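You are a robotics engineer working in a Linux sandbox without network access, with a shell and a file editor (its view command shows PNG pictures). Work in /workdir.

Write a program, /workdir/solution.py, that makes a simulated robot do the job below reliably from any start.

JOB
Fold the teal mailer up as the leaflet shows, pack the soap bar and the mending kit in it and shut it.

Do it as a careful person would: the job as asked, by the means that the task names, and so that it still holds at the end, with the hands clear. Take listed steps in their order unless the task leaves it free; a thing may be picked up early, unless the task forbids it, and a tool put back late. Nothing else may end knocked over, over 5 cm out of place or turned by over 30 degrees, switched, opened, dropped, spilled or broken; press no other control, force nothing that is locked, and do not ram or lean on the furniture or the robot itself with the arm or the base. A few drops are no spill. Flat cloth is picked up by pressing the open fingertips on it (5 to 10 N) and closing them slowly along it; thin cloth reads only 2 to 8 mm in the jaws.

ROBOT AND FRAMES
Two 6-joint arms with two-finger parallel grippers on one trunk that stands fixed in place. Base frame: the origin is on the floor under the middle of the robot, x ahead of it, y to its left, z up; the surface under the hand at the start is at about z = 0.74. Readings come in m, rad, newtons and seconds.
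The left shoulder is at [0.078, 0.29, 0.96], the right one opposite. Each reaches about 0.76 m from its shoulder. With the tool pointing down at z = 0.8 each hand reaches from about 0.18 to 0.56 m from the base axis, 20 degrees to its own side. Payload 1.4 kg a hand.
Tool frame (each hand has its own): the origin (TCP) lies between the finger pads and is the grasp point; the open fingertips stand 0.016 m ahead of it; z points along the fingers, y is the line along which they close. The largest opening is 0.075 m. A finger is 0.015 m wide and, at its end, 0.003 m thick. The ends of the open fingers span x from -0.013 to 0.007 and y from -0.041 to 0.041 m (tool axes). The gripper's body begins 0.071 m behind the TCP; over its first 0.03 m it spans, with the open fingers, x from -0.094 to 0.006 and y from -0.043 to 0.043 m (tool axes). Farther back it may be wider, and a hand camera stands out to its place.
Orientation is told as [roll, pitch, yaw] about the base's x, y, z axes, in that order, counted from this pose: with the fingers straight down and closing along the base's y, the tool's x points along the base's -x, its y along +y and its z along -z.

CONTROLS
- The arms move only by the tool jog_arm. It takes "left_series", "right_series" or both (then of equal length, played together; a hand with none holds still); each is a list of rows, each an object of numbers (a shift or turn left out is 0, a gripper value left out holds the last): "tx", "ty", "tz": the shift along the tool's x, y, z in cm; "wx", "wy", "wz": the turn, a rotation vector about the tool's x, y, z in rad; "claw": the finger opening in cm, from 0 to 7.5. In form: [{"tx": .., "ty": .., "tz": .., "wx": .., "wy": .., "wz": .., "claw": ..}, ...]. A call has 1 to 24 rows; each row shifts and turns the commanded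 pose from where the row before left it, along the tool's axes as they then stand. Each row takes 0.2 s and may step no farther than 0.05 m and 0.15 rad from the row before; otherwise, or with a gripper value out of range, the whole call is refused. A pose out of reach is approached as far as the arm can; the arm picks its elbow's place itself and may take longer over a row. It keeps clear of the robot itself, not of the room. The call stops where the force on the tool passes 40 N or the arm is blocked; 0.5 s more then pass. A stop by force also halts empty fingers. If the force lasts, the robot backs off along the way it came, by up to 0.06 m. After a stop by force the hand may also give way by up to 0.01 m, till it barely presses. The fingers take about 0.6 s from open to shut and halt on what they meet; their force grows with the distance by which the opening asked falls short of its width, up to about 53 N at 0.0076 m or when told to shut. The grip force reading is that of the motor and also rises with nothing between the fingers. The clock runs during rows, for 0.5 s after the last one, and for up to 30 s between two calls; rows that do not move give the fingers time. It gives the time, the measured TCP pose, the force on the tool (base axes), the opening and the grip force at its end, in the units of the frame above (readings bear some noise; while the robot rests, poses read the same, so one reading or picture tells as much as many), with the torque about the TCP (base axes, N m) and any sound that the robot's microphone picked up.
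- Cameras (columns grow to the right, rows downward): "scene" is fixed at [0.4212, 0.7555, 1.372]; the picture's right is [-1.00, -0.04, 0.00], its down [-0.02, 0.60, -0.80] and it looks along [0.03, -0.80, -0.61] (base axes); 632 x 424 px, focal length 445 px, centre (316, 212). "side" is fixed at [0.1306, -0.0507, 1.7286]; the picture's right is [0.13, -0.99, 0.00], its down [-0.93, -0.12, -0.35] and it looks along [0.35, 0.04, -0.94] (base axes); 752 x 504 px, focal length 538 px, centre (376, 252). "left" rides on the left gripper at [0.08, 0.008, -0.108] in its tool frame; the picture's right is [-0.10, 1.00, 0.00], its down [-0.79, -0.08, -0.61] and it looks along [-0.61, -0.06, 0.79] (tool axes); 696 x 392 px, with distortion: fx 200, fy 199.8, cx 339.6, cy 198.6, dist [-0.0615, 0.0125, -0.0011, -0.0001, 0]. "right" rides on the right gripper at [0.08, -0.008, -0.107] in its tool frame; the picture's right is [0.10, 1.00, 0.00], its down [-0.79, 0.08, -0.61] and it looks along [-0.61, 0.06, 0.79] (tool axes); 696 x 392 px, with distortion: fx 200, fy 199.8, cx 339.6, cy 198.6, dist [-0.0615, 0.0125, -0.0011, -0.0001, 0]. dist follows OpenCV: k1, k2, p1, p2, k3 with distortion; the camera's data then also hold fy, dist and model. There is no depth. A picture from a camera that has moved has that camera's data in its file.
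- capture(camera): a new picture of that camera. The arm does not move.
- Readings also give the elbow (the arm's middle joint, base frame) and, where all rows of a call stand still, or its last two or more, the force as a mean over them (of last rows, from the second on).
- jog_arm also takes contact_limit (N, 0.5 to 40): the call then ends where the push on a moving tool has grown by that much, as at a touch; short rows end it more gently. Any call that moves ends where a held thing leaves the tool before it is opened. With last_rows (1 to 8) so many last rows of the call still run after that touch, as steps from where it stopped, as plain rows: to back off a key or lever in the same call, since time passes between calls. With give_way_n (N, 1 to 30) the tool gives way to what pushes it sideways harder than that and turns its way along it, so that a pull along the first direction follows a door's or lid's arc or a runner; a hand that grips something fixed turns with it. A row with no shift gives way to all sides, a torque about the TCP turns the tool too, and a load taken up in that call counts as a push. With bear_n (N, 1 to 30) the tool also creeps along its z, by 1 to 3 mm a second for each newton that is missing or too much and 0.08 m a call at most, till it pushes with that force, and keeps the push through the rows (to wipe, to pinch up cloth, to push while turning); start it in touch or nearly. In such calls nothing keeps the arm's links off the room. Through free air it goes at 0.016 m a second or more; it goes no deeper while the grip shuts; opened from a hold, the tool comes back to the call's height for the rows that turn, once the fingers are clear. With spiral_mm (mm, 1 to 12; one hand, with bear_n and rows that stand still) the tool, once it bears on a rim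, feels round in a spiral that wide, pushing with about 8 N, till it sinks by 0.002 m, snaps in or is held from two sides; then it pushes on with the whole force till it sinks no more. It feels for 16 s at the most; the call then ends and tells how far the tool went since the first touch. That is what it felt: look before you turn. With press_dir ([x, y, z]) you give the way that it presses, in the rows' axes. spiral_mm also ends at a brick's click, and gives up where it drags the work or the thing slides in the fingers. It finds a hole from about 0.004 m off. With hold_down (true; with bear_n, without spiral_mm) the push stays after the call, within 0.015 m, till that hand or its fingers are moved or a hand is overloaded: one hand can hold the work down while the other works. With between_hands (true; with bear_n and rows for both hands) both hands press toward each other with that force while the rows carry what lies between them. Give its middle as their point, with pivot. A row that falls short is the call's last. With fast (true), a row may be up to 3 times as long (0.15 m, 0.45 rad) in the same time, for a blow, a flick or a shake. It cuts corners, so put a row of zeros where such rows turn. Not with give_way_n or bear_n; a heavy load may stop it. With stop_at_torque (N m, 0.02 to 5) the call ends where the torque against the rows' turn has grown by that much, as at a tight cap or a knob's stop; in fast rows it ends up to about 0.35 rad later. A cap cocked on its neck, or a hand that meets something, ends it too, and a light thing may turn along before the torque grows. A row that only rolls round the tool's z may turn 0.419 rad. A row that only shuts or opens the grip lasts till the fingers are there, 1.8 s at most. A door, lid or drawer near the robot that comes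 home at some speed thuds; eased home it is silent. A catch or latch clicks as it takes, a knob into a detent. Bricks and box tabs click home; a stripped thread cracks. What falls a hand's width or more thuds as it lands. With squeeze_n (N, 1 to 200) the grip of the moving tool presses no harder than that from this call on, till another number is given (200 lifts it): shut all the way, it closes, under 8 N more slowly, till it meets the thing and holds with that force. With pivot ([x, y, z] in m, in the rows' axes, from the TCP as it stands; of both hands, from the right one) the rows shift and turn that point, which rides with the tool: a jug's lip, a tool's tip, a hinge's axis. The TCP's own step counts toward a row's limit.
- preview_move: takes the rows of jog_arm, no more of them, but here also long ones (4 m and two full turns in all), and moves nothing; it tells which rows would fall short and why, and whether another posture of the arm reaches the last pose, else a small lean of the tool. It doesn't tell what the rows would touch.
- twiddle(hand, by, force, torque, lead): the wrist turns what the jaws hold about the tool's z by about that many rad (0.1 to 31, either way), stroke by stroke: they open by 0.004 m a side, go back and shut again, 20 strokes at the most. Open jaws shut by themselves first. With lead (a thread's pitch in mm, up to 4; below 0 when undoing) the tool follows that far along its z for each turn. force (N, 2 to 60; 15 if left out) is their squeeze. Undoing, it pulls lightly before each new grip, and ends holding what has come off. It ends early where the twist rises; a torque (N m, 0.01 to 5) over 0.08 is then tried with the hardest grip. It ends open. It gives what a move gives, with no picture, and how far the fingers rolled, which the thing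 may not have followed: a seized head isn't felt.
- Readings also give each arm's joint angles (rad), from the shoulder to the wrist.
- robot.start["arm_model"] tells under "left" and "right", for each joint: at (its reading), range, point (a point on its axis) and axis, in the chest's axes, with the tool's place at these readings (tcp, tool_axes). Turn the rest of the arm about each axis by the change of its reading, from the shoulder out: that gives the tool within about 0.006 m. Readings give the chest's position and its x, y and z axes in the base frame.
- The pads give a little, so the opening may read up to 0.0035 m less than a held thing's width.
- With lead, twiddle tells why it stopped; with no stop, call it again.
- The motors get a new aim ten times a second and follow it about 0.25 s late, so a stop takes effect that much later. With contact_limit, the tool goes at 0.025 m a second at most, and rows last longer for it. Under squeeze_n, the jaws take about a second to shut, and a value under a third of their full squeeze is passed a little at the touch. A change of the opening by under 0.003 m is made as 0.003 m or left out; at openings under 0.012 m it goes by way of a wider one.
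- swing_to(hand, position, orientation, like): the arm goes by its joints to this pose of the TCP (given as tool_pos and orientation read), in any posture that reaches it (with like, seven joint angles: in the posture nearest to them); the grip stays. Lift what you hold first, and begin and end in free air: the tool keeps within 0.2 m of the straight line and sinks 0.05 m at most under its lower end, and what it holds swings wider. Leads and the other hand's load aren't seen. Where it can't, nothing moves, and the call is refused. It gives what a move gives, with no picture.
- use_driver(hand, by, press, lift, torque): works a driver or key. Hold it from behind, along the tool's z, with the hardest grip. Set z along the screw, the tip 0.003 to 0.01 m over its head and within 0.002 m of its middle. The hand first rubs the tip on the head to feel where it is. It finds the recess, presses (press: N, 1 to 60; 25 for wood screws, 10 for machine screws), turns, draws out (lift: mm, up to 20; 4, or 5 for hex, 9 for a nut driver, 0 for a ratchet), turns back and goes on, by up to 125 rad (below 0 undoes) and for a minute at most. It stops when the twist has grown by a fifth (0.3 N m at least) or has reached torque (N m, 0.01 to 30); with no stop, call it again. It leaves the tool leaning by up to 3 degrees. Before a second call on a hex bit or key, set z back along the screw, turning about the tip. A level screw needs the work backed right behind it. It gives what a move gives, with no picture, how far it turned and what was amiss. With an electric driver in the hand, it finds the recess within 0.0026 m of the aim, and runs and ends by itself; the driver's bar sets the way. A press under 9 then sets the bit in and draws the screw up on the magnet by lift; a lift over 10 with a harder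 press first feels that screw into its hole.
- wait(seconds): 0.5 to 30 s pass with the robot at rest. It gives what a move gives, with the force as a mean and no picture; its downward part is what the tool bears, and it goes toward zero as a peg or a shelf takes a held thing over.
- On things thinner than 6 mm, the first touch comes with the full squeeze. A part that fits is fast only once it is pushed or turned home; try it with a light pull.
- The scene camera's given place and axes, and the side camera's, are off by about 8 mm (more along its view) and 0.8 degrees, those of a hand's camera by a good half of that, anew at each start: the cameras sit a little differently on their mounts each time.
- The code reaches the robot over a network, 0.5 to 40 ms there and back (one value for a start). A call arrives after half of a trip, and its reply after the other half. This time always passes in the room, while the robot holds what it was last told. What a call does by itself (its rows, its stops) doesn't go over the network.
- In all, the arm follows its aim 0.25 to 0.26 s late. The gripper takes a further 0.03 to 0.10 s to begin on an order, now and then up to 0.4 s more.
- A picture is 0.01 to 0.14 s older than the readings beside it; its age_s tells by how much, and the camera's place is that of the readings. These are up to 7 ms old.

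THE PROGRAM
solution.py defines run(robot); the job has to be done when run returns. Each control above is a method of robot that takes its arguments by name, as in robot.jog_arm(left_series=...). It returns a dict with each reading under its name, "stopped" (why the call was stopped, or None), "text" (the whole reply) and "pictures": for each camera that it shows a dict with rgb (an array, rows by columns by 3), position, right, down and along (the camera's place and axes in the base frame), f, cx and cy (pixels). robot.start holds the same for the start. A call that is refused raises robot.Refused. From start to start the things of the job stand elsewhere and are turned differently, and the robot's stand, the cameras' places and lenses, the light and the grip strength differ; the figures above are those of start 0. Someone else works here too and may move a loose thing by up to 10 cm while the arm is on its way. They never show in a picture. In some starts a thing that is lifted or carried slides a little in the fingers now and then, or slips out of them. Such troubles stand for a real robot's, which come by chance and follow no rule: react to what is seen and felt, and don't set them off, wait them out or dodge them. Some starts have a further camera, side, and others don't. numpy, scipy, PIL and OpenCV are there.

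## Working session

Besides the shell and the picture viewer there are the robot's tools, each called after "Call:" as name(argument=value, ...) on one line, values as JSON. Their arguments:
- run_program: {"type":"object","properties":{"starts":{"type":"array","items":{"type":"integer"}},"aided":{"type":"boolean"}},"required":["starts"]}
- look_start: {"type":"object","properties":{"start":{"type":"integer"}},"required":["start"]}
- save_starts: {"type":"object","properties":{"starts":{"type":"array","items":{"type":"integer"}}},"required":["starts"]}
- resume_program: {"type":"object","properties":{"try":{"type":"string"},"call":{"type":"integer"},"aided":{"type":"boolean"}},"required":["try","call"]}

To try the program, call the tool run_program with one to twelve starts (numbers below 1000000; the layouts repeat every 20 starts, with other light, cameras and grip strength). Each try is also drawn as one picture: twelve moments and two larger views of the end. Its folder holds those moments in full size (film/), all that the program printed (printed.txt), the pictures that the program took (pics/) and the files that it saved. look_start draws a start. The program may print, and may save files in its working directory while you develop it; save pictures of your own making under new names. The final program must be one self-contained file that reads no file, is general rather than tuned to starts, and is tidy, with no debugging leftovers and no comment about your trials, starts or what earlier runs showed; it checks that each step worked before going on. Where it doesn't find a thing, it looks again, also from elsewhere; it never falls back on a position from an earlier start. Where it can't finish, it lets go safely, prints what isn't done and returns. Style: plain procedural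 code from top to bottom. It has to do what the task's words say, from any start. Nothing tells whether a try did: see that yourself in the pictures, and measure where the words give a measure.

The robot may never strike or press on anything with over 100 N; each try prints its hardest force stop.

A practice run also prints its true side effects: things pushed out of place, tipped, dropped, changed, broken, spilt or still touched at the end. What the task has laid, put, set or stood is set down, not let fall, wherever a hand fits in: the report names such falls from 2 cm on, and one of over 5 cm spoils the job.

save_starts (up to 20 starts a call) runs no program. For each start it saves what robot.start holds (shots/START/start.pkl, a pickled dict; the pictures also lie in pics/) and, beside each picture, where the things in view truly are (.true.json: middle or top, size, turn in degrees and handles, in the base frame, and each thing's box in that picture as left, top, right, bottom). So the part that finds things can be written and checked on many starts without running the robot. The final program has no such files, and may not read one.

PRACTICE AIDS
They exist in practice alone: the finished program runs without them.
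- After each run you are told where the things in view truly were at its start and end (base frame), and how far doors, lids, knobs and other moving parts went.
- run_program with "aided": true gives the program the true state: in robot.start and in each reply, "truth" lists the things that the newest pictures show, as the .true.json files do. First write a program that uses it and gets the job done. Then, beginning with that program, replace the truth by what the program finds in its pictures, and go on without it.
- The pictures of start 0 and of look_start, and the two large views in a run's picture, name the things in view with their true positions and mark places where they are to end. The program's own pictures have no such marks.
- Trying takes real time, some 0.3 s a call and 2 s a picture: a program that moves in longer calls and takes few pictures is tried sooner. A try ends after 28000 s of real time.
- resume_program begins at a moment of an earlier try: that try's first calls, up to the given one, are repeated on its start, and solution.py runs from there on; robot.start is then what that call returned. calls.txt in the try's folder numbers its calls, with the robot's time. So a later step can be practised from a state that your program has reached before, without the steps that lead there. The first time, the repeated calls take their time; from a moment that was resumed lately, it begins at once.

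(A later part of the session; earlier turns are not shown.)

```bash
cd /workdir; ls -la --time-style=full-iso runs/083_start*/log.txt; for i in 0 1 2 3; do grep "^==" runs/083_start$i/log.txt; echo; done; cat runs/083_start2/log.txt | cut -c1-220
```

```text
-rw-r--r-- 1 agent agent 14699 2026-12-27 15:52:28.183163854 +0000 runs/083_start0/log.txt
-rw-r--r-- 1 agent agent 31762 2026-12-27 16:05:31.652410527 +0000 runs/083_start1/log.txt
-rw-r--r-- 1 agent agent  1947 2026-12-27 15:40:45.790615987 +0000 runs/083_start2/log.txt
-rw-r--r-- 1 agent agent  5866 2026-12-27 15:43:07.844020840 +0000 runs/083_start3/log.txt
== curling the side flaps call 46 t=52 real=92 clicks=0
== raising the back wall call 54 t=64 real=114 clicks=0
== starting the front wall call 76 t=118 real=216 clicks=0
== raising the front wall call 103 t=175 real=324 clicks=0
== turning the left ears in call 118 t=214 real=395 clicks=0
== turning the right ears in call 136 t=257 real=470 clicks=0
== straightening the walls call 154 t=302 real=546 clicks=0
== end call 214 t=425 real=759 clicks=0

== curling the side flaps call 58 t=72 real=133 clicks=0
== raising the back wall call 66 t=83 real=154 clicks=0
== starting the front wall call 158 t=255 real=464 clicks=0
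== raising the front wall call 185 t=311 real=574 clicks=0
== turning the left ears in call 200 t=350 real=644 clicks=0
== turning the right ears in call 218 t=393 real=723 clicks=0
== straightening the walls call 236 t=438 real=804 clicks=0
== rolling the right side call 268 t=504 real=914 clicks=0
== rolling the left side call 290 t=551 real=1008 clicks=2
== packing the soap bar call 346 t=654 real=1276 clicks=2
== end call 410 t=819 real=1544 clicks=2

== end call 30 t=30 real=57 clicks=0

== curling the side flaps call 56 t=65 real=121 clicks=0
== raising the back wall call 64 t=76 real=143 clicks=0
== end call 82 t=109 real=199 clicks=0

#4 LOOK locate:724<find_mailer:768 490/597 at 400,-160,11 d10,1,-1 err -7,4,1,1 |  
#5 calibrate:779 L15,292,94 e-2,0,-1 F0,0,0 R-54,-78,95 e3,3,0 F0,-1,-1 |  | -7,4,1,1
#8 calibrate:779 L87,237,94 e-1,0,-1 F0,0,0 R30,-58,95 e0,-1,0 F0,0,0 |  | -7,4,1,1
#11 calibrate:779 L32,223,92 e-1,0,-3 F0,0,0 R-15,-24,94 e0,-1,-1 F0,0,-1 |  | -7,4,1,1
#14 calibrate:779 L72,260,94 e0,0,-1 F0,0,0 R6,-73,95 e0,0,0 F0,0,0 |  | -7,4,1,1
#16 LOOK calibrate:785<prepare:1353 378/418 at 394,-161,11 d-6,-1,0 err 0,4,1,1 |  
#16 LOOK calibrate:785<prepare:1353 492/528 at 393,-161,10 d-1,0,0 err 1,4,1,2 |  
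#16 LOOK calibrate:785<prepare:1353 557/611 at 392,-163,11 d-1,-2,0 err 2,5,1,1 |  
#16 LOOK calibrate:785<prepare:1353 328/342 at 393,-163,11 d0,-1,0 err 1,6,1,1 |  
#17 survey:732 L9,235,135 e0,0,0 F0,0,-1 R-57,-98,135 e-3,0,0 F0,0,0 |  | 1,6,1,1
#21 LOOK survey:737<prepare:1355 602/687 at 392,-164,11 d-1,-1,0 err 2,7,1,1 |  
#22 pick_up:1149 L58,402,111 e-2,0,1 F0,0,-1 |  | 2,7,1,1
#23 ITEM soap bar 0.021 375,244,28 err 10,-2,-1
#24 pick_up:1149 L58,406,60 e0,1,0 F0,0,-1 |  | 2,7,1,1
#25 ITEM soap bar 0.021 338,243,25 err 13,-2,-1
#26 pick_up:1149 L23,410,62 e1,0,2 F0,0,-1 |  | 2,7,1,1
#27 ITEM soap bar 0.049 290,243,19 err 16,0,-2
#28 pick_up:1149 L-24,418,60 e1,-1,0 F0,0,1 |  | 2,7,1,1
#29 ITEM soap bar 0.026 284,241,19 err 10,-2,-2
#30 ! pick_up:1159 left hand out of reach, approached as far as the arm can: row 3 (row 3: the arm would meet the robot's body; short by 0.007 m and 
PRINT Stopped: a move was cut short: a row fell short. Not done: curling the side flaps, raising the back wall, starting the front wall, raising the front wall, turning the left ears in, turning the right ears in, straig
== end call 30 t=30 real=57 clicks=0
```

```bash
cd /workdir; cat runs/083_start3/log.txt | cut -c1-260 | sed -n '10,$p'; grep -n "short" -r runs/083_start3/calls.txt runs/083_start2/calls.txt | cut -c1-600
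```

```text
#17 survey:732 L-17,170,136 e1,-1,1 F0,1,1 R64,-160,135 e0,0,0 F0,0,0 |  | -6,-2,1,0
#21 LOOK survey:737<prepare:1355 480/510 at 281,8,-14 d0,0,0 err -6,-2,1,0 |  
#22 pick_up:1149 L65,267,109 e-1,-2,-1 F0,0,1 |  | -6,-2,1,0
#23 ITEM soap bar 0.022 410,254,118 err 8,3,1
#24 pick_up:1149 L65,269,59 e-1,-1,-1 F0,0,1 |  | -6,-2,1,0
#25 ITEM soap bar 0.020 410,252,117 err 8,1,0
#26 pick_up:1159 L63,267,4 e-3,-1,-1 F0,0,1 |  | -6,-2,1,0
#27 pick_up:1160 L65,268,3 e-1,-1,-2 F-1,0,2 o49.6 |  | -6,-2,1,0
#28 pick_up:1162 L64,268,19 e-3,0,-2 F0,0,1 o49.6 |  | -6,-2,1,0
#29 make_room:1184 L40,357,18 e-4,-1,-2 F0,0,1 o49.6 |  | -6,-2,1,0
#30 put_down:1168 L39,357,4 e-5,-1,-1 F0,0,-2 o49.6 |  | -6,-2,1,0
#31 put_down:1169 L40,355,5 e-4,-4,0 F0,1,-1 o57.4 |  | -6,-2,1,0
#32 put_down:1170 L44,359,36 e1,1,1 F0,0,0 o57.6 |  | -6,-2,1,0
#33 make_room:1186 L44,358,111 e1,0,1 F0,0,0 |  | -6,-2,1,0
#34 survey:732 L-21,171,135 e-3,0,0 F0,0,0 R64,-160,136 e0,0,1 F0,0,0 |  | -6,-2,1,0
#36 LOOK survey:737<make_room:1187 479/512 at 281,7,-14 d0,-1,0 err -6,-1,1,0 |  
#37 drag:859 L33,90,32 e-2,2,-1 F0,0,0 R55,-66,32 e-1,-1,-1 F0,0,0 |  | -6,-1,1,0
#39 LOOK glance:746<drag:860 327/374 at 281,7,-14 d-1,0,0 err -5,-1,1,0 |  
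#40 drag:861 L33,90,3 e-2,2,0 F0,0,-4 R55,-68,3 e-1,-3,0 F0,0,-5 |  | -5,-1,1,0
#41 drag:862 L78,108,3 e-1,5,0 F3,-1,-6 R128,-47,4 e-9,-7,1 F3,3,-8 |  | 46,7,1,7
#42 drag:865 L80,107,4 e0,9,1 F3,-2,-8 R138,-43,4 e-8,-10,1 F3,3,-8 |  | 53,8,1,9
#43 drag:866 L80,105,126 e1,2,1 F0,-1,-2 R137,-40,125 e1,1,0 F0,1,-2 |  | 53,8,2,9
#44 survey:732 L-35,170,136 e-1,0,1 F0,0,0 R-36,-170,135 e-1,0,0 F0,0,0 |  | -13,2,2,-5
#46 LOOK survey:737<drag:868 633/721 at 340,2,-5 d-7,2,-5 err -6,-1,2,0 |  
#47 drag:859 L18,82,31 e-2,1,-2 F0,0,0 R25,-80,31 e-2,-1,-2 F0,0,0 |  | -6,-1,2,0
#49 LOOK glance:746<drag:860 381/436 at 340,3,-5 d0,0,0 err -6,-1,2,0 |  
#50 drag:861 L17,84,4 e-4,2,1 F0,0,-4 R25,-83,1 e-3,-4,-2 F0,0,-4 |  | -6,-1,1,0
#51 drag:862 L17,82,4 e-4,2,1 F1,-3,-6 R28,-83,1 e-13,-5,-2 F4,1,-6 |  | -5,-1,1,1
#52 drag:865 L17,82,4 e-7,3,1 F1,-3,-6 R30,-83,0 e-24,-10,-3 F5,2,-8 |  | -5,-1,1,1
#53 drag:866 L22,82,125 e1,1,0 F0,-1,-1 R40,-78,126 e-1,1,1 F0,0,-2 |  | -4,-1,1,2
#54 survey:732 L-37,171,136 e-2,1,1 F0,-1,-2 R-35,-169,135 e0,1,0 F0,-1,1 |  | -11,2,1,-3
#56 LOOK survey:737<drag:868 631/718 at 342,2,-4 d-5,2,-4 err -6,0,1,1 |  
== curling the side flaps call 56 t=65 real=121 clicks=0
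#57 curl_flaps:889 L3,193,30 e-2,1,0 F0,0,0 R3,-193,29 e-2,-1,-2 F0,0,1 |  | -6,0,1,1
#59 LOOK glance:746<curl_flaps:890 342/382 at 343,2,-4 d1,0,0 err -7,0,1,1 |  
#60 curl_flaps:891 L3,185,7 e-2,4,1 F0,-6,-5 R3,-177,7 e-2,4,1 F1,5,-2 |  | -5,4,2,0
#61 curl_flaps:893 L5,194,76 e-1,-1,1 F0,0,0 R5,-195,76 e0,0,1 F0,0,-1 | Lt=14 Li=6 Rt=16 Ri=3 | -5,0,2,1
#62 survey:732 L-47,168,136 e-2,1,1 F0,0,-1 R-26,-173,134 e-2,-1,-1 F0,0,0 |  | -5,0,2,1
#64 LOOK survey:737<attempt:1341 615/703 at 344,2,-4 d1,0,0 err -6,0,2,1 | Lt=16(14) Li=4(6) Rt=14(16) Ri=4(3) 
== raising the back wall call 64 t=76 real=143 clicks=0
#65 raise_back_wall:934 L165,176,45 e0,1,0 F0,0,0 |  | -6,0,2,1
#66 pinch_flap:908 R-2,-230,34 e-2,0,-1 F-1,0,0 o26.1 |  | -6,0,2,1
#67 LOOK glance:746<pinch_flap:909 171/243 at 345,2,-4 d0,0,0 err -7,0,2,1 |  
#68 pinch_flap:910 R0,-193,31 e0,3,4 F0,0,-1 o2.1 | Rt=25 Ri=11 | -7,3,2,1
#69 tip_blank:917 R-19,-195,63 e-5,1,1 F1,1,-1 o1.9 | Ro=3 | -14,1,32,0 t17
#70 raise_back_wall:938 L174,66,40 e4,11,-5 F0,-3,-1 | Lw=3 Rt=27 Ri=9 | -11,-5,35,0 t17
#71 tip_blank:917 R-7,-197,38 e-3,-1,-1 F1,1,0 o1.9 | B=2 Ro=7 Rt=33 Ri=12 Rfe=5 | -10,-7,38,2 t15
#72 release_flap:921 R-5,-197,37 e-2,-1,-2 F0,1,0 o30.1 | Rt=24 Ri=7 Rfe=2 | -10,-8,39,2 t15
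#73 release_flap:922 R-9,-240,97 e1,0,2 F0,1,-1 o30.0 | Ro=1 Rt=16 Ri=3 | -12,-11,41,2 t15
#74 raise_back_wall:944 R-25,-151,111 e0,-1,1 F0,0,-1 |  | -12,-12,41,2 t15
#75 bear_down:804 R-20,-15,20 e2,0,6 F1,0,-2 | F=8 B=8 lid=3 Lw=11 | -9,-13,23,-1 t14
#76 ! bear_down:805 right hand out of reach, approached as far as the arm can: row 8 (row 8: the arm would meet the robot's body; short by 0.012 m and
PRINT Trouble with raising the back wall: a move was cut short: a row fell short.
#77 back_off:1322 L169,58,38 e0,1,-3 F-1,1,0 | F=1 B=15 lid=8 Lw=41 | -8,-16,2,-3
#78 back_off:1322 R-20,-18,0 e0,0,-1 F0,0,0 |  | -8,-16,2,-3
#79 back_off:1328 L160,109,70 e-2,-3,4 F1,0,0 | B=0 lid=-1 Lw=18 | -8,-16,1,-3
#80 back_off:1329 L160,109,128 e-2,-3,8 F2,0,0 |  | -8,-16,1,-3
#81 back_off:1330 L160,170,128 e-2,-3,8 F3,0,-1 |  | -8,-16,1,-3
#82 ! back_off:1328 right hand out of reach, approached as far as the arm can: row 1 (row 1: the arm would meet the robot's body; short by 0.019 m and
PRINT Stopped: a move was cut short: a row fell short. Not done: raising the back wall, starting the front wall, raising the front wall, turning the left ears in, turning the right ears in, straightening the walls, rolling the right side, rolling the left side
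== end call 82 t=109 real=199 clicks=0
```

```bash
cd /workdir; sed -n '/turning the right ears/,$p' runs/083_start0/log.txt | grep -v "lift_off\|release_floor\|hold_floor\|survey:[0-9]* L" | cut -c1-220
```

```text
== turning the right ears in call 136 t=257 real=470 clicks=0
#138 bear_down:804 L5,41,13 e0,1,-1 F0,0,1 |  | -3,6,1,1
#139 bear_down:805 L1,45,1 e-4,5,-2 F0,0,-21 |  | -3,6,1,1
#140 turn_ears:1032 R-14,-202,95 e-4,-2,0 F0,1,-1 |  | -3,6,1,1
#141 LOOK glance:746<turn_ears:1033 217/250 at 428,-1,-1 d0,-1,0 err -3,7,1,1 | Lt=16(7) Li=4(11) 
#142 turn_ear:1018 R110,-119,14 e-2,-1,1 F0,0,0 |  | -3,7,1,1
#143 turn_ear:1020 R55,-55,22 e8,-7,0 F1,1,-1 | B=45 Rbe=158 | -3,6,1,1
#144 turn_ear:1021 R34,-112,30 e-2,0,0 F0,0,0 | B=52 Rbe=82 | -3,6,1,1
#145 turn_ear:1022 R38,-163,82 e-3,-1,1 F0,0,0 |  | -3,6,1,1
#146 turn_ear:1018 R-117,-120,20 e-5,-2,1 F-1,1,-1 |  | -3,6,1,1
#147 turn_ear:1020 R-47,-56,24 e-15,2,0 F-1,0,0 | F=70 Rfe=165 | -3,6,1,1
#148 turn_ear:1021 R-35,-112,25 e-5,-2,0 F0,1,0 | Rfe=86 | -3,6,1,1
#149 turn_ear:1022 R-37,-160,80 e-2,-1,1 F0,1,0 |  | -3,6,1,1
#154 LOOK survey:737<attempt:1341 571/602 at 428,1,-1 d0,2,0 err -3,4,1,1 | F=70 B=53 Lt=16(7) Li=4(11) Rfe=85(86) Rbe=82(82) 2.3s
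== straightening the walls call 154 t=302 real=546 clicks=0
#156 bear_down:804 L5,40,12 e0,0,-2 F0,0,1 |  | -3,4,1,1
#157 bear_down:805 L1,45,2 e-4,5,-1 F0,0,-21 |  | -3,4,1,1
#158 straighten_walls:1061 R-13,-201,95 e-3,-1,0 F0,0,0 |  | -3,4,1,1
#159 LOOK glance:746<straighten_walls:1062 200/222 at 428,0,-1 d1,-1,0 err -3,5,1,1 | Lt=16(7) Li=4(11) 
#160 right_walls:1052 R89,-64,24 e-6,-2,-6 F0,0,0 |  | -3,5,1,1
#161 right_walls:1053 R65,-65,32 e7,-3,2 F-6,-1,-1 | B=83 lid=-10 | -4,5,1,0
#162 right_walls:1054 R89,-65,29 e-1,-3,-1 F0,1,1 | B=71 lid=-2 | -4,5,1,0
#163 right_walls:1055 R78,-170,68 e-2,0,-2 F-1,0,0 |  | -4,5,1,0
#164 right_walls:1052 R-91,-63,39 e-1,-1,-1 F-1,-1,2 |  | -4,5,1,0
#165 right_walls:1053 R-59,-62,41 e-1,0,1 F3,0,-1 | F=92 | -4,5,1,0
#166 right_walls:1054 R-93,-64,40 e-3,-2,0 F0,0,0 | F=88 | -4,5,1,0
#167 right_walls:1055 R-82,-170,82 e-2,0,2 F1,1,-1 |  | -4,5,1,0
#172 LOOK survey:737<attempt:1341 629/693 at 427,0,-2 d-1,0,-1 err -3,5,1,1 | F=87 B=71 Lt=16(7) Li=3(11) 
#174 bear_down:804 L6,41,12 e1,1,-2 F0,0,0 |  | -3,5,1,1
#175 bear_down:805 L2,45,2 e-3,5,-1 F0,-1,-21 |  | -3,5,1,1
#176 straighten_walls:1061 R-13,-202,96 e-3,-2,1 F0,1,-1 |  | -3,5,1,1
#177 LOOK glance:746<straighten_walls:1062 265/292 at 427,0,-2 d0,0,0 err -4,5,1,1 | Lt=16(7) Li=4(11) 
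#178 right_walls:1052 R86,-64,28 e-4,-2,-2 F0,0,0 |  | -4,5,1,1
#179 right_walls:1053 R64,-65,29 e6,-3,-1 F-5,0,0 | B=82 lid=-10 | -6,5,1,0
#180 right_walls:1054 R87,-64,27 e-3,-2,-3 F0,0,0 | B=68 lid=-1 | -6,5,1,0
#181 right_walls:1055 R78,-172,69 e-2,-2,-1 F2,1,0 |  | -6,5,1,0
#186 LOOK survey:737<attempt:1341 641/697 at 425,1,-3 d-2,1,-1 err -3,4,1,1 | B=69 Lt=16(7) Li=4(11) 
#188 bear_down:804 L6,40,13 e1,0,-1 F0,0,0 |  | -3,4,1,1
#189 bear_down:805 L2,45,1 e-3,5,-2 F0,-1,-21 |  | -3,4,1,1
#190 straighten_walls:1061 R-13,-202,95 e-3,-2,0 F1,1,-1 |  | -3,4,1,1
#191 LOOK glance:746<straighten_walls:1062 272/302 at 425,0,-3 d0,-1,0 err -4,4,1,1 | Lt=16(7) Li=4(11) 
#192 right_walls:1052 R85,-64,28 e-5,-2,-2 F0,1,0 |  | -4,4,1,1
#193 right_walls:1053 R63,-64,31 e5,-2,1 F-4,0,0 | B=83 lid=-11 | -6,5,1,-1
#194 right_walls:1054 R85,-65,26 e-4,-3,-4 F1,1,1 | B=65 lid=-1 | -6,5,1,-1
#195 right_walls:1055 R77,-171,68 e-3,-1,-2 F0,0,0 |  | -6,5,1,-1
#200 LOOK survey:737<attempt:1341 648/700 at 423,1,-4 d-2,1,-1 err -3,4,1,0 | B=66 Lt=16(7) Li=4(11) 
#202 bear_down:804 L6,41,12 e1,1,-2 F0,0,0 |  | -3,4,1,0
#203 bear_down:805 L2,44,3 e-3,4,0 F0,-1,-21 |  | -3,4,1,0
#204 straighten_walls:1061 R-12,-201,94 e-2,-1,-1 F0,0,0 |  | -3,4,1,0
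#205 LOOK glance:746<straighten_walls:1062 266/297 at 423,1,-5 d0,-1,0 err -4,5,1,1 | Lt=16(7) Li=4(11) 
#206 right_walls:1052 R87,-63,31 e-3,-1,1 F-1,0,-1 |  | -4,5,1,1
#207 right_walls:1053 R63,-64,30 e5,-2,0 F-5,0,-1 | B=82 lid=-10 | -6,5,1,0
#208 right_walls:1054 R85,-65,26 e-5,-3,-4 F0,1,1 | B=66 lid=-1 | -6,5,1,0
#209 right_walls:1055 R77,-172,69 e-3,-2,-1 F1,1,0 |  | -6,5,1,0
#214 LOOK survey:737<attempt:1341 646/698 at 421,1,-6 d-3,1,-1 err -3,4,1,1 | B=67 Lt=16(7) Li=4(11) 
PRINT Stopped: straightening the walls did not succeed. Not done: straightening the walls, rolling the right side, rolling the left side, packing the soap bar, packing the mending kit, folding the left wing, folding the 
== end call 214 t=425 real=759 clicks=0
```

```bash
cd /workdir; sed -n '/== raising the back wall/,/== starting the front/p' runs/083_start1/log.txt | grep -v "lift_off\|release_floor\|hold_floor\|survey:[0-9]* L\|release_flap\|back_off" | cut -c1-200
```

```text
== raising the back wall call 66 t=83 real=154 clicks=0
#67 raise_back_wall:934 L164,176,45 e-1,1,0 F0,0,0 |  | -3,7,2,1
#68 pinch_flap:908 R-5,-230,35 e-5,0,-1 F0,0,0 o26.0 |  | -3,7,2,1
#69 LOOK glance:746<pinch_flap:909 214/270 at 378,5,-3 d0,0,0 err -2,8,2,1 |  
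#70 ! pinch_flap:910 stopped in row 7 (right hand): the force on the tool passed its limit at 40 N (the readings are from after the stop); the commande
PRINT Trouble with raising the back wall: a move was cut short: stopped in row 7 (right hand): the force on the tool passed its limit at 40 N (the readings are from after the stop); the commanded pose
#84 LOOK survey:737<attempt:1346 636/720 at 378,6,-3 d0,1,0 err -2,7,2,1 | F=-2(0) B=0(-0) lid=-1 tuck=0 Lo=-0(0) Lt=12(12) Li=6(6) Lfe=-0(0) Lbe=-1(0) Lw=-1 Ro=0(0) Rt=14(12) Ri=4(5) Rfe=1(0) Rbe=-1(
#85 raise_back_wall:934 L163,178,47 e-2,3,2 F1,-1,0 |  | -2,7,2,1
#86 pinch_flap:908 R-3,-232,34 e-3,-2,-1 F0,2,-1 o26.0 |  | -2,7,2,1
#87 LOOK glance:746<pinch_flap:909 205/263 at 378,6,-3 d0,0,0 err -2,7,2,1 |  
#88 ! pinch_flap:910 stopped in row 8 (right hand): the force on the tool passed its limit at 40 N (the readings are from after the stop); the commande
PRINT Trouble with raising the back wall: a move was cut short: stopped in row 8 (right hand): the force on the tool passed its limit at 40 N (the readings are from after the stop); the commanded pose
#102 LOOK survey:737<attempt:1346 636/716 at 378,6,-3 d0,0,0 err -2,7,2,1 | F=-2(0) B=1(-0) lid=-1 tuck=0 Lo=-0(0) Lt=12(12) Li=6(6) Lfe=-0(0) Lbe=-1(0) Lw=-0 Ro=0(0) Rt=14(12) Ri=4(5) Rfe=1(0) Rbe=-0
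#103 raise_back_wall:934 L169,177,45 e4,2,0 F1,-1,0 |  | -2,7,2,1
#104 pinch_flap:908 R-2,-229,34 e-1,1,-1 F-1,-1,1 o26.0 |  | -2,7,2,1
#105 LOOK glance:746<pinch_flap:909 194/245 at 378,6,-3 d0,0,0 err -3,7,2,1 |  
#106 pinch_flap:910 R0,-194,32 e0,2,5 F1,1,-2 o2.2 | Rt=22 Ri=13 | -2,10,2,2
#107 tip_blank:917 R-20,-194,63 e-6,2,1 F2,1,-1 o2.2 | Ro=3 | -9,8,31,1 t16
#108 raise_back_wall:938 L174,67,42 e4,12,-3 F-1,-3,-1 | Lw=3 Ro=5 Rt=24 | -6,3,35,1 t16
#109 tip_blank:917 R-5,-197,39 e-1,-1,0 F1,2,-1 o2.2 | B=2 Ro=8 Rt=29 Ri=16 Rfe=5 | -1,0,39,2 t16
#112 raise_back_wall:944 R-25,-152,110 e0,-1,0 F0,0,0 |  | -1,-30,31,-2 t13
#113 bear_down:804 R-21,-15,19 e1,0,5 F1,1,-2 | F=5 Lo=11 Lt=18 Li=9 Rfe=4 | 0,-32,18,-3 t9
#114 bear_down:805 R-23,-16,-3 e-1,-1,-6 F0,-1,-20 | F=1 B=12 lid=3 Lo=1 Lt=11 Li=5 Lw=30 Ro=1 Rfe=1 | 1,-33,1,-4
#116 raise_back_wall:955 L-21,61,3 e-28,16,-13 F-4,0,-20 R-21,-16,-2 e1,-1,-5 F2,-1,-20 | B=0 Lw=16 | 1,-33,1,-4
#118 raise_back_wall:955 L83,46,44 e0,1,1 F1,0,0 R-24,-17,-3 e-2,-2,-6 F0,-1,-21 | lid=-0 | 1,-33,1,-4
#119 raise_back_wall:957 L24,221,118 e4,1,-1 F-1,0,0 |  | 1,-33,1,-4
#121 raise_back_wall:960 R-37,-151,119 e-2,0,-1 F0,0,0 |  | 1,-34,1,-4
#124 LOOK survey:737<attempt:1341 177/673 at 383,2,-10 d5,-4,-7 err -1,-31,1,3 | B=17(0) lid=-22 Lo=-9(0) Lbe=-56(0) Lw=108 Rbe=4(0) 2.7s
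#126 LOOK locate:724<survey:741 611/706 at 378,-35,-9 d-11,-8,-4 err -2,7,1,2 | B=1(0) lid=-1 Lbe=-1(0) Lw=15 Rbe=-0(0) 
#127 drag:859 L-3,97,31 e-4,2,-2 F0,0,-1 R10,-65,32 e-2,-1,-1 F0,0,1 |  | -2,7,1,2
#129 LOOK glance:746<drag:860 407/462 at 378,-34,-9 d0,1,0 err -2,6,1,2 |  
#130 drag:861 L-1,97,4 e-2,2,1 F0,-1,-5 R11,-66,4 e-2,-1,1 F0,0,-3 |  | -2,6,1,2
#131 drag:862 L-19,131,4 e5,4,1 F-2,1,-6 R12,-33,4 e0,-4,1 F0,4,-7 |  | -8,34,1,8
#132 drag:865 L-21,130,4 e9,7,1 F-2,0,-7 R12,-31,4 e-1,-7,1 F0,5,-7 |  | -8,35,1,8
#133 drag:866 L-24,127,126 e0,0,1 F0,0,-1 R12,-31,126 e0,-2,2 F0,1,-1 |  | -8,35,1,8
#136 LOOK survey:737<drag:868 630/714 at 377,-5,-3 d4,-5,-3 err -2,6,1,2 |  
#137 raise_back_wall:934 L167,174,47 e1,-1,2 F0,0,1 |  | -2,6,1,2
#138 pinch_flap:908 R-2,-232,34 e-2,-2,-1 F0,1,-1 o25.7 |  | -2,6,1,2
#139 LOOK glance:746<pinch_flap:909 193/248 at 377,-5,-2 d0,0,0 err -2,6,1,1 |  
#140 pinch_flap:910 R-1,-193,31 e-1,3,4 F0,0,-2 o2.2 | Rt=22 Ri=14 | -1,10,2,1
#141 tip_blank:917 R-21,-194,63 e-7,2,2 F2,1,-1 o2.2 | Ro=3 Ri=11 | -8,7,31,0 t16
#142 raise_back_wall:938 L173,61,40 e3,6,-5 F1,-2,0 | Lw=25 | -6,5,29,0 t15
#143 tip_blank:917 R-5,-195,41 e-2,1,2 F0,0,0 o2.2 | B=2 Ro=7 Rt=26 Ri=14 Rfe=4 | -1,4,30,1 t12
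#146 raise_back_wall:944 R-27,-150,111 e-2,0,1 F1,0,-2 |  | -4,1,33,1 t12
#147 bear_down:804 R-24,-17,18 e-2,-2,4 F2,0,-2 | F=5 B=4 Lw=29 | -2,0,21,-1 t11
#148 bear_down:805 R-25,-19,-3 e-3,-4,-6 F0,-1,-20 | F=1 B=19 lid=5 Lw=44 | 0,-1,1,-2
#150 raise_back_wall:955 L5,47,18 e-1,2,3 F-6,-1,-25 R-23,-19,-2 e-1,-4,-5 F3,-1,-21 | B=162 lid=-43 Lbe=-78 Lw=21 Rbe=-79 | 0,-1,1,-2
#152 raise_back_wall:955 L85,43,51 e2,-2,8 F0,0,-1 R-25,-20,-3 e-3,-5,-6 F1,-1,-21 | B=87 lid=-16 Lbe=-39 Rbe=-40 | 0,-1,1,-2
#153 raise_back_wall:957 L21,220,119 e0,0,-1 F0,0,0 | B=82 | 0,-1,1,-2
#155 raise_back_wall:960 R-38,-151,122 e-3,-1,2 F1,1,-3 | Lbe=-30 | 1,-2,1,-2
#158 LOOK survey:737<attempt:1341 606/655 at 379,-14,-6 d2,-8,-3 err -2,6,1,2 | B=82 lid=-15 Lbe=-32(-30) Lw=22(21) Rbe=-41(-40) 
== starting the front wall call 158 t=255 real=464 clicks=0
```

```bash
cd /workdir; sed -n '/== turning the left ears/,/== packing the soap/p' runs/083_start1/log.txt | grep -v "lift_off\|release_floor\|hold_floor\|survey:[0-9]* L\|release_flap\|back_off\|bear_down" | cut -c1-200
```

```text
== turning the left ears in call 200 t=350 real=644 clicks=0
#204 turn_ears:1032 L-12,202,95 e-2,2,0 F0,-1,-1 |  | -3,7,1,2
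#205 LOOK glance:746<turn_ears:1033 270/299 at 435,-3,-3 d0,0,0 err -3,6,1,1 |  
#206 turn_ear:1018 L111,119,14 e-1,1,1 F1,0,0 |  | -3,6,1,1
#207 turn_ear:1020 L48,51,22 e8,3,5 F5,-3,-2 | Lbe=172 | -3,6,1,1
#208 turn_ear:1021 L28,112,19 e2,0,-1 F0,0,0 | Lbe=91 | -3,6,1,1
#209 turn_ear:1022 L34,163,73 e3,1,-1 F0,0,0 |  | -3,6,1,1
#210 turn_ear:1018 L-113,119,17 e-1,1,-2 F0,-1,0 |  | -3,6,1,1
#211 turn_ear:1020 L-40,57,19 e-10,-1,-3 F-1,-2,-1 | F=80 Lfe=162 | -3,6,1,0
#212 turn_ear:1021 L-28,111,18 e0,1,-4 F1,-1,0 | Lfe=84 | -3,6,1,0
#213 turn_ear:1022 L-30,158,73 e2,-2,-4 F-1,2,1 |  | -3,6,1,0
#218 LOOK survey:737<attempt:1341 605/681 at 434,-4,-4 d-1,-1,-1 err -3,8,2,1 | F=80 B=79 Lfe=85(84) Lbe=93(91) 2.8s
== turning the right ears in call 218 t=393 real=723 clicks=0
#222 turn_ears:1032 R-14,-201,95 e-4,-1,0 F0,1,0 |  | -3,8,1,1
#223 LOOK glance:746<turn_ears:1033 214/241 at 435,-4,-4 d1,0,0 err -3,8,1,1 |  
#224 turn_ear:1018 R111,-117,15 e-1,1,2 F-1,-1,0 |  | -3,8,1,1
#225 turn_ear:1020 R58,-51,30 e19,-3,13 F1,0,1 | B=51 Rbe=163 | -3,8,1,1
#226 turn_ear:1021 R24,-110,20 e-2,2,0 F-1,-2,1 | B=62 Rbe=84 | -3,8,1,1
#227 turn_ear:1022 R29,-162,76 e-2,0,2 F0,0,-1 |  | -3,8,1,1
#228 turn_ear:1018 R-116,-120,18 e-4,-2,-1 F0,1,-1 |  | -3,8,1,1
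#229 turn_ear:1020 R-49,-56,23 e-16,1,-2 F-2,0,-1 | F=72 Rfe=170 | -2,8,1,1
#230 turn_ear:1021 R-36,-110,22 e-6,0,-3 F0,-1,0 | Rfe=88 | -2,8,1,1
#231 turn_ear:1022 R-39,-160,78 e-4,-1,-1 F0,0,0 |  | -2,8,1,1
#236 LOOK survey:737<attempt:1341 545/623 at 434,-2,-4 d0,2,0 err -2,6,1,1 | F=72 B=62 Rfe=87(88) Rbe=85(84) 
== straightening the walls call 236 t=438 real=804 clicks=0
#240 straighten_walls:1061 R-11,-203,94 e-1,-3,-1 F0,1,-1 |  | -2,6,1,1
#241 LOOK glance:746<straighten_walls:1062 208/225 at 435,-3,-4 d0,-1,0 err -2,7,1,1 |  
#242 right_walls:1052 R88,-66,29 e-2,-4,-1 F0,1,-1 |  | -2,7,1,2
#243 right_walls:1053 R59,-63,30 e1,-1,0 F-5,-1,-1 | B=92 lid=-24 | -3,7,1,1
#244 right_walls:1054 R86,-64,28 e-4,-2,-2 F-1,0,0 | B=80 lid=-20 | -3,7,1,1
#245 right_walls:1055 R78,-171,69 e-2,-1,-1 F1,1,0 |  | -3,7,1,1
#246 right_walls:1052 R-92,-64,39 e-2,-2,-1 F0,0,-1 |  | -3,7,1,1
#247 right_walls:1053 R-58,-61,44 e0,1,4 F3,0,-1 | F=92 | -3,7,1,1
#248 right_walls:1054 R-94,-64,39 e-4,-2,-1 F-1,-1,1 | F=88 | -3,7,1,1
#249 right_walls:1055 R-82,-170,83 e-2,0,3 F3,3,-4 |  | -3,7,1,1
#254 LOOK survey:737<attempt:1341 613/706 at 434,-3,-4 d0,0,0 err -3,7,1,1 | F=87 B=80 
#258 straighten_walls:1061 R-12,-202,94 e-1,-2,-1 F-1,1,-1 |  | -3,7,1,1
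#259 LOOK glance:746<straighten_walls:1062 250/280 at 435,-3,-4 d1,0,0 err -4,7,1,1 |  
#260 right_walls:1052 R85,-63,28 e-5,-1,-2 F-1,0,-1 |  | -4,7,1,1
#261 right_walls:1053 R60,-63,29 e2,-1,-1 F-4,0,-1 | B=92 lid=-25 | -4,7,1,1
#262 right_walls:1054 R89,-62,32 e-1,0,2 F0,0,0 | B=85 lid=-20 | -4,7,1,1
#263 right_walls:1055 R82,-170,71 e2,0,1 F-1,0,0 |  | -4,7,1,1
#268 LOOK survey:737<attempt:1341 618/718 at 434,-2,-5 d-1,1,0 err -2,6,1,2 | B=86 
== rolling the right side call 268 t=504 real=914 clicks=0
#272 roll_side:1080 R-8,-238,30 e0,0,0 F0,0,0 |  | -2,6,1,2
#273 LOOK glance:746<roll_side:1081 196/238 at 434,-2,-5 d1,0,0 err -3,6,1,2 |  
#274 roll_side:1082 R-11,-209,4 e-3,-1,-2 F0,1,-1 |  | -3,6,1,2
#275 roll_side:1083 R-11,-76,82 e-3,2,4 F0,2,-2 o65.4 | Ro=90 Rt=26 Ri=12 Rbe=90 | -3,6,1,2
#276 roll_side:1085 R-8,-72,35 e0,0,4 F1,4,-4 o36.9 | Rt=93 Ri=42 | -3,6,1,2
#277 roll_side:1087 R0,-73,16 e0,-1,6 F1,1,-3 o37.2 | Rt=95 Ri=56 | -3,6,1,2
#278 roll_side:1088 R1,-87,15 e1,-1,6 F1,1,-3 o8.7 | Rt=71 Ri=109 | -3,6,1,2
#279 roll_side:1090 R-2,-89,12 e-2,-3,3 F0,0,-2 o29.8 | Rt=76 Ri=103 | -3,6,1,2
#280 roll_side:1091 R-1,-87,100 e-1,-1,1 F0,0,-1 o29.8 |  | -3,6,1,2
#281 roll_side:1094 R-3,-88,77 e-3,-1,0 F0,0,0 o48.7 |  | -3,6,1,2
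#282 roll_side:1097 R-5,-89,64 e-5,-3,-1 F0,0,-4 o48.7 | Rt=80 Ri=100 | -3,6,1,2
#283 ! roll_side:1097 heard: click, click
#283 roll_side:1097 R-6,-90,63 e-5,-3,-3 F0,0,-8 o48.7 | B=88 | -3,6,1,2
#285 roll_side:1099 R-30,-161,124 e-5,-1,-1 F0,0,0 o48.7 |  | -3,6,1,2
#290 LOOK survey:737<attempt:1341 534/636 at 435,-3,-5 d0,-1,0 err -3,7,1,2 | Ro=90(90) Rt=60(80) Ri=100(99) 
== rolling the left side call 290 t=551 real=1008 clicks=2
#294 roll_side:1080 L-6,239,32 e2,1,2 F0,0,0 |  | -3,6,1,2
#295 LOOK glance:746<roll_side:1081 174/260 at 436,-4,-4 d1,0,0 err -4,6,1,1 |  
#296 roll_side:1082 L-8,208,3 e0,0,-3 F-1,0,0 |  | -4,6,1,1
#297 roll_side:1083 L-10,77,79 e-2,-2,1 F1,-3,-1 o64.8 | Lo=90 Lt=26 Li=14 Lfe=90 | -4,6,1,1
#298 roll_side:1085 L-6,71,35 e2,-1,4 F1,-4,-7 o37.2 | Lt=100 Li=35 | -4,6,1,1
#299 roll_side:1087 L11,83,25 e11,12,15 F1,-2,-6 o37.5 | Lt=97 Li=65 | 0,7,1,-2
#300 roll_side:1088 L20,85,29 e20,-1,20 F1,-3,-8 o9.0 | Lt=69 Li=111 | 4,7,1,-5
#301 roll_side:1090 L14,81,23 e13,-5,13 F0,0,-4 o30.1 | Lt=73 Li=88 | 4,7,1,-5
#302 roll_side:1091 L3,84,99 e2,-2,0 F1,0,-1 o29.8 | Lo=50 Lt=54 Li=58 Lfe=85 | 4,7,1,-5
#303 roll_side:1094 L4,89,77 e4,2,0 F0,-1,-1 o49.9 | Lbe=89 | 4,7,1,-5
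#304 roll_side:1097 L3,90,67 e3,3,1 F0,-1,-6 o49.9 | Lt=58 Li=61 | 4,7,1,-5
#305 roll_side:1097 L2,91,66 e2,4,0 F0,-1,-11 o49.9 |  | 4,7,1,-5
#306 roll_side:1097 L2,92,65 e2,5,-1 F0,-1,-16 o49.9 | Lo=48 Lt=62 Li=58 | 4,7,1,-5
#308 roll_side:1099 L-24,161,123 e1,1,-2 F0,0,0 o49.9 |  | 4,7,1,-5
#313 LOOK survey:737<attempt:1341 456/584 at 442,-5,-10 d6,-2,-5 err -4,7,1,1 | Lo=42(48) Lt=16(54) Li=101(58) Lfe=89(85) 
#314 drag:859 L3,119,37 e3,1,4 F0,-1,-2 R-3,-88,95 e-3,-2,-1 F0,0,1 o51.2 | Lo=20 Lt=64 Li=66 | -3,-13,1,1
#316 LOOK glance:746<drag:860 40/297 at 441,-5,-10 d-1,0,0 err -3,-13,2,1 | Lo=43(20) Lt=16(64) Li=102(66) Lfe=89(84) 
PRINT Trouble with rolling the left side: the mailer is not as it was.
#328 LOOK survey:737<attempt:1346 269/612 at 442,-9,-9 d0,-4,0 err -3,-12,1,1 | F=87 B=82 lid=-13 tuck=29 Lo=50(30) Lt=20(54) Li=105(58) Lfe=52(84) Lbe=76(88) Lw=101(21) Ro=48(90) Rt=80(80) Ri=98(99) 
#330 LOOK locate:724<survey:741 248/563 at 442,-7,-9 d-6,-1,-3 err -3,-14,1,1 | F=87 B=82 lid=-14(-18) tuck=9 Lo=52(30) Lt=68(54) Li=102(58) Lfe=40(84) Lbe=64(88) Lw=104(21) Ro=47(90) Rt=8(80) Ri=96(9
#331 drag:859 L5,119,35 e5,1,2 F0,-1,-2 R-4,-121,39 e-4,-3,6 F1,2,-4 | Lo=19 Lt=67 Li=64 | -3,-16,1,1
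#333 LOOK glance:746<drag:860 22/214 at 442,-6,-10 d0,1,0 err -2,-17,1,2 | B=83(88) lid=-14(-18) Lo=52(19) Li=102(64) Lfe=40(84) Lbe=64(88) Lw=104(21) Ro=47(90) Rt=8(81) Rw=16(-0) 
PRINT Trouble with rolling the left side: the mailer is not as it was.
#344 LOOK survey:737<attempt:1346 270/554 at 442,-10,-9 d0,-4,1 err -3,-13,1,2 | F=87 B=82 lid=-14(-18) tuck=13(-1) Lo=86(30) Lt=64(54) Li=104(58) Lfe=36(84) Lbe=41(88) Lw=101(21) Ro=48(90) Rt=8(81) R
#346 LOOK locate:724<survey:741 212/549 at 445,9,-9 d-4,0,-4 err -3,-33,1,2 | F=87 B=84 lid=-14(-18) tuck=30(-1) Lo=91(30) Lt=88(54) Li=102(58) Lfe=88(84) Lbe=63(88) Lw=-0(21) Ro=31(90) Rt=12(81) Ri=9
#346 LOOK locate:724<survey:741 134/534 at 450,-8,-7 d2,-6,0 err -11,-17,1,0 | F=67 B=85 lid=-14(-18) tuck=32(-1) Lo=90(30) Lt=92(54) Li=104(58) Lfe=40(84) Lbe=50(88) Lw=104(21) Ro=45(90) Rt=8(81) Ri=
#346 LOOK locate:724<survey:741 279/580 at 442,-11,-9 d-2,-4,3 err -3,-13,1,2 | F=87 B=85 lid=-17(-18) tuck=8(-1) Lo=87(30) Lt=64(54) Li=104(58) Lfe=40(84) Lbe=39(88) Lw=103(21) Ro=47(90) Rt=8(81) Ri=
== packing the soap bar call 346 t=654 real=1276 clicks=2
```

```bash
cd /workdir; ls runs/083_start1 | grep -v "^look_\|^item_" | head -30; sed -n '66,74p' runs/083_start1/calls.txt | cut -c1-300; sed -n '/^#70 /,/^#84/p' runs/083_start1/log.txt | cut -c1-160; sed -n '/^#88 /,/^#102/p' runs/083_start1/log.txt | cut -c1-160; cat dev/geo.py | head -60
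```

```text
calls.txt
film
film.png
log.txt
pics
printed.txt
solution.py
state_158.pkl
state_185.pkl
state_200.pkl
state_218.pkl
state_236.pkl
state_268.pkl
state_290.pkl
state_346.pkl
state_410.pkl
state_58.pkl
state_66.pkl
66 83.4 s capture
67 86.9 s jog_arm
68 89.3 s jog_arm
69 89.3 s capture
70 91.3 s jog_arm
71 92.3 s jog_arm
72 93.0 s jog_arm
73 94.1 s jog_arm
74 95.5 s jog_arm
#70 ! pinch_flap:910 stopped in row 7 (right hand): the force on the tool passed its limit at 40 N (the readings are from after the stop); the commande
PRINT Trouble with raising the back wall: a move was cut short: stopped in row 7 (right hand): the force on the tool passed its limit at 40 N (the readings are 
#71 back_off:1322 L165,175,46 e-1,0,0 F0,0,0 |  | -2,8,2,1
#72 back_off:1322 R-1,-209,16 e0,0,0 F0,0,0 o26.0 |  | -2,8,2,1
#73 back_off:1324 R0,-205,22 e0,4,7 F0,-1,-2 o44.0 |  | -2,8,2,1
#74 back_off:1328 L149,222,80 e-1,1,-2 F1,0,0 |  | -2,8,2,1
#75 back_off:1329 L150,222,124 e-1,1,-3 F1,0,0 |  | -2,8,2,1
#76 back_off:1330 L154,222,128 e3,1,1 F1,0,0 |  | -2,8,2,1
#77 back_off:1328 R-8,-256,53 e2,0,0 F0,0,0 o44.0 |  | -2,8,2,1
#78 back_off:1329 R-8,-258,125 e2,-2,0 F1,2,-1 o44.0 |  | -2,8,2,1
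#79 back_off:1330 R-8,-258,125 e2,-2,0 F1,2,-1 o44.0 |  | -2,8,2,1
#80 survey:732 L-44,167,136 e0,-1,1 F0,0,-1 R-25,-173,135 e1,-1,0 F0,1,-2 |  | -2,8,2,1
#84 LOOK survey:737<attempt:1346 636/720 at 378,6,-3 d0,1,0 err -2,7,2,1 | F=-2(0) B=0(-0) lid=-1 tuck=0 Lo=-0(0) Lt=12(12) Li=6(6) Lfe=-0(0) Lbe=-1(0) Lw=-1 Ro
#88 ! pinch_flap:910 stopped in row 8 (right hand): the force on the tool passed its limit at 40 N (the readings are from after the stop); the commande
PRINT Trouble with raising the back wall: a move was cut short: stopped in row 8 (right hand): the force on the tool passed its limit at 40 N (the readings are 
#89 back_off:1322 L165,178,48 e0,0,1 F0,0,0 |  | -2,7,2,1
#90 back_off:1322 R1,-207,15 e0,0,0 F0,0,0 o26.0 |  | -2,7,2,1
#91 back_off:1324 R1,-202,22 e0,4,7 F0,0,-2 o44.0 |  | -2,7,2,1
#92 back_off:1328 L151,223,82 e1,0,-1 F1,0,0 |  | -2,7,2,1
#93 back_off:1329 L153,223,125 e2,0,-1 F2,0,0 |  | -2,7,2,1
#94 back_off:1330 L153,224,127 e2,1,0 F2,0,0 |  | -2,7,2,1
#95 back_off:1328 R-7,-254,51 e1,-1,-1 F0,1,-1 o44.0 |  | -2,7,2,1
#96 back_off:1329 R-6,-254,128 e3,-2,2 F0,1,-2 o44.0 |  | -2,7,2,1
#97 back_off:1330 R-6,-254,128 e3,-1,2 F0,1,-1 o44.0 |  | -2,7,2,1
#98 survey:732 L-45,169,136 e0,2,1 F0,-1,-2 R-25,-173,136 e1,-2,1 F0,1,-1 |  | -2,7,2,1
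#102 LOOK survey:737<attempt:1346 636/716 at 378,6,-3 d0,0,0 err -2,7,2,1 | F=-2(0) B=1(-0) lid=-1 tuck=0 Lo=-0(0) Lt=12(12) Li=6(6) Lfe=-0(0) Lbe=-1(0) Lw=-0 R
from lib import *
from scipy.spatial import ConvexHull
import itertools
def box(x,y,z): return np.array(list(itertools.product(x,y,z)),float)
def gripper(o,s):
    a=o/2; parts={}
    for k in (1,-1):
        parts[f'f{k}']=np.vstack([box((-9,6),(k*a,k*(a+3)),(16,)),box((-22,6),(k*a,k*(a+8)),(-12,))])
        parts[f'g{k}']=np.vstack([box((-22,6),(k*a,k*(a+8)),(-12,)),box((-92,6),(k*a,k*(a+17)),(-60,-71))])
    parts['body']=box((-94,6),(-43,43),(-71,-101))
    parts['wrist']=np.array([[-44+33*cd(t),33*sd(t),z] for t in range(0,360,45) for z in(-101,-220)])
    parts['cam']=box((72,102),(8*s-14,8*s+14),(-103,-135))
    parts['stick']=np.vstack([box((0,),(-12,12),(-122,-132)),box((80,),(8*s-8,8*s+8),(-122,-132))])
    return parts
def hexa(pts): return np.array(pts,float)
def panels(a):
    """name -> (outline in flat coordinates, R, t)"""
    def hinge(par,p,ax,deg):
        R0,t0=par; R=rv(D(deg)*np.array(ax,float)); p=np.array(p,float)
        return R0@R,R0@(p-R@p)+t0
    I=(np.eye(3),np.zeros(3)); A=lambda k:a.get(k,0); out={}
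    def add(k,poly,fr): out[k]=(np.array([(u,v,1.5) for u,v in poly]),*fr); return fr
    rect=lambda u0,u1,v0,v1:[(u0,v0),(u1,v0),(u1,v1),(u0,v1)]
    add('base',rect(-54,54,-88,88),I)
    f=add('F',rect(-116.5,-54,-85,85),hinge(I,(-54,0,1.5),(0,1,0),A('F')))
    b=add('B',rect(54,117,-85,85),hinge(I,(54,0,1.5),(0,-1,0),A('B')))
    l=add('lid',rect(117,222,-77,77),hinge(b,(117,0,1.5),(0,-1,0),A('lid')))
    add('tuck',[(222,-72.5),(259,-72.5),(273,-67),(279,-53),(279,53),(273,67),(259,72.5),(222,72.5)],hinge(l,(222,0,1.5),(0,-1,0),A('tuck')))
    for s,S in((1,'L'),(-1,'R')):
        m=lambda p:[(u,s*v) for u,v in p]; ax=(s,0,0)
        ear=[(58,85),(114,85),(113.5,110),(99,135),(61,135),(58,132)]
        add(S+'be',m(ear),hinge(b,(0,s*85,1.5),ax,A(S+'be')))
        add(S+'fe',m([(-u,v) for u,v in ear]),hinge(f,(0,s*85,1.5),ax,A(S+'fe')))
        add(S+'w',m([(120,77),(124.5,95),(132,105),(143,115),(164,131),(197,131),(215.5,77)]),hinge(l,(0,s*77,1.5),ax,A(S+'w')))
        o=add(S+'o',m(rect(-55.5,55.5,88,151.4)),hinge(I,(0,s*88,1.5),ax,A(S+'o')))
        t=add(S+'t',m(rect(-52,52,151.4,158)),hinge(o,(0,s*151.4,1.5),ax,A(S+'t')))
        add(S+'i',m([(-51.5,158),(51.5,158),(48.5,220),(-48.5,220)]),hinge(t,(0,s*158,1.5),ax,A(S+'i')))
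    return out
def cloud(a,step=4):
    out={}
    for k,(poly,R,t) in panels(a).items():
        lo,hi=poly.min(0),poly.max(0); U,V=np.meshgrid(np.linspace(lo[0],hi[0],int((hi[0]-lo[0])/step)+2),np.linspace(lo[1],hi[1],int((hi[1]-lo[1])/step)+2))
        p=np.c_[U.ravel(),V.ravel()]; eq=ConvexHull(poly[:,:2]).equations; p=p[(p@eq[:,:2].T+eq[:,2]).max(1)<0.01]
        out[k]=np.c_[p,np.full(len(p),1.5)]@R.T+t
    return out
def clear(pose,o,s,a,lim=12):
    res=[]; m={}; C=cloud(a)
    for n,v in gripper(o,s).items():
        w=v@pose[1].T+pose[0]; eq=ConvexHull(w).equations
        if w[:,2].min()<lim and n[0]!='f': res.append(f'{n}/table {w[:,2].min():.0f}')
        for k,p in C.items():
            d=(p@eq[:,:3].T+eq[:,3]).max(1).min()-1.5
            if d<lim: m[n[0] if n[0] in 'fg' else n,k]=min(d,m.get((n[0] if n[0] in 'fg' else n,k),99))
    return ', '.join(res+[f'{n}/{k} {d:.0f}' for (n,k),d in m.items()])
def apart(pl,ol,pr,or_):
    best=(1e9,'')
    for n,v in gripper(ol,1).items():
        w=v@pl[1].T+pl[0]
        for m,x in gripper(or_,-1).items():
            y=x@pr[1].T+pr[0]; dd=(w[:,None]-y[None]).reshape(-1,3); d=ConvexHull(dd).equations[:,3].max()
```

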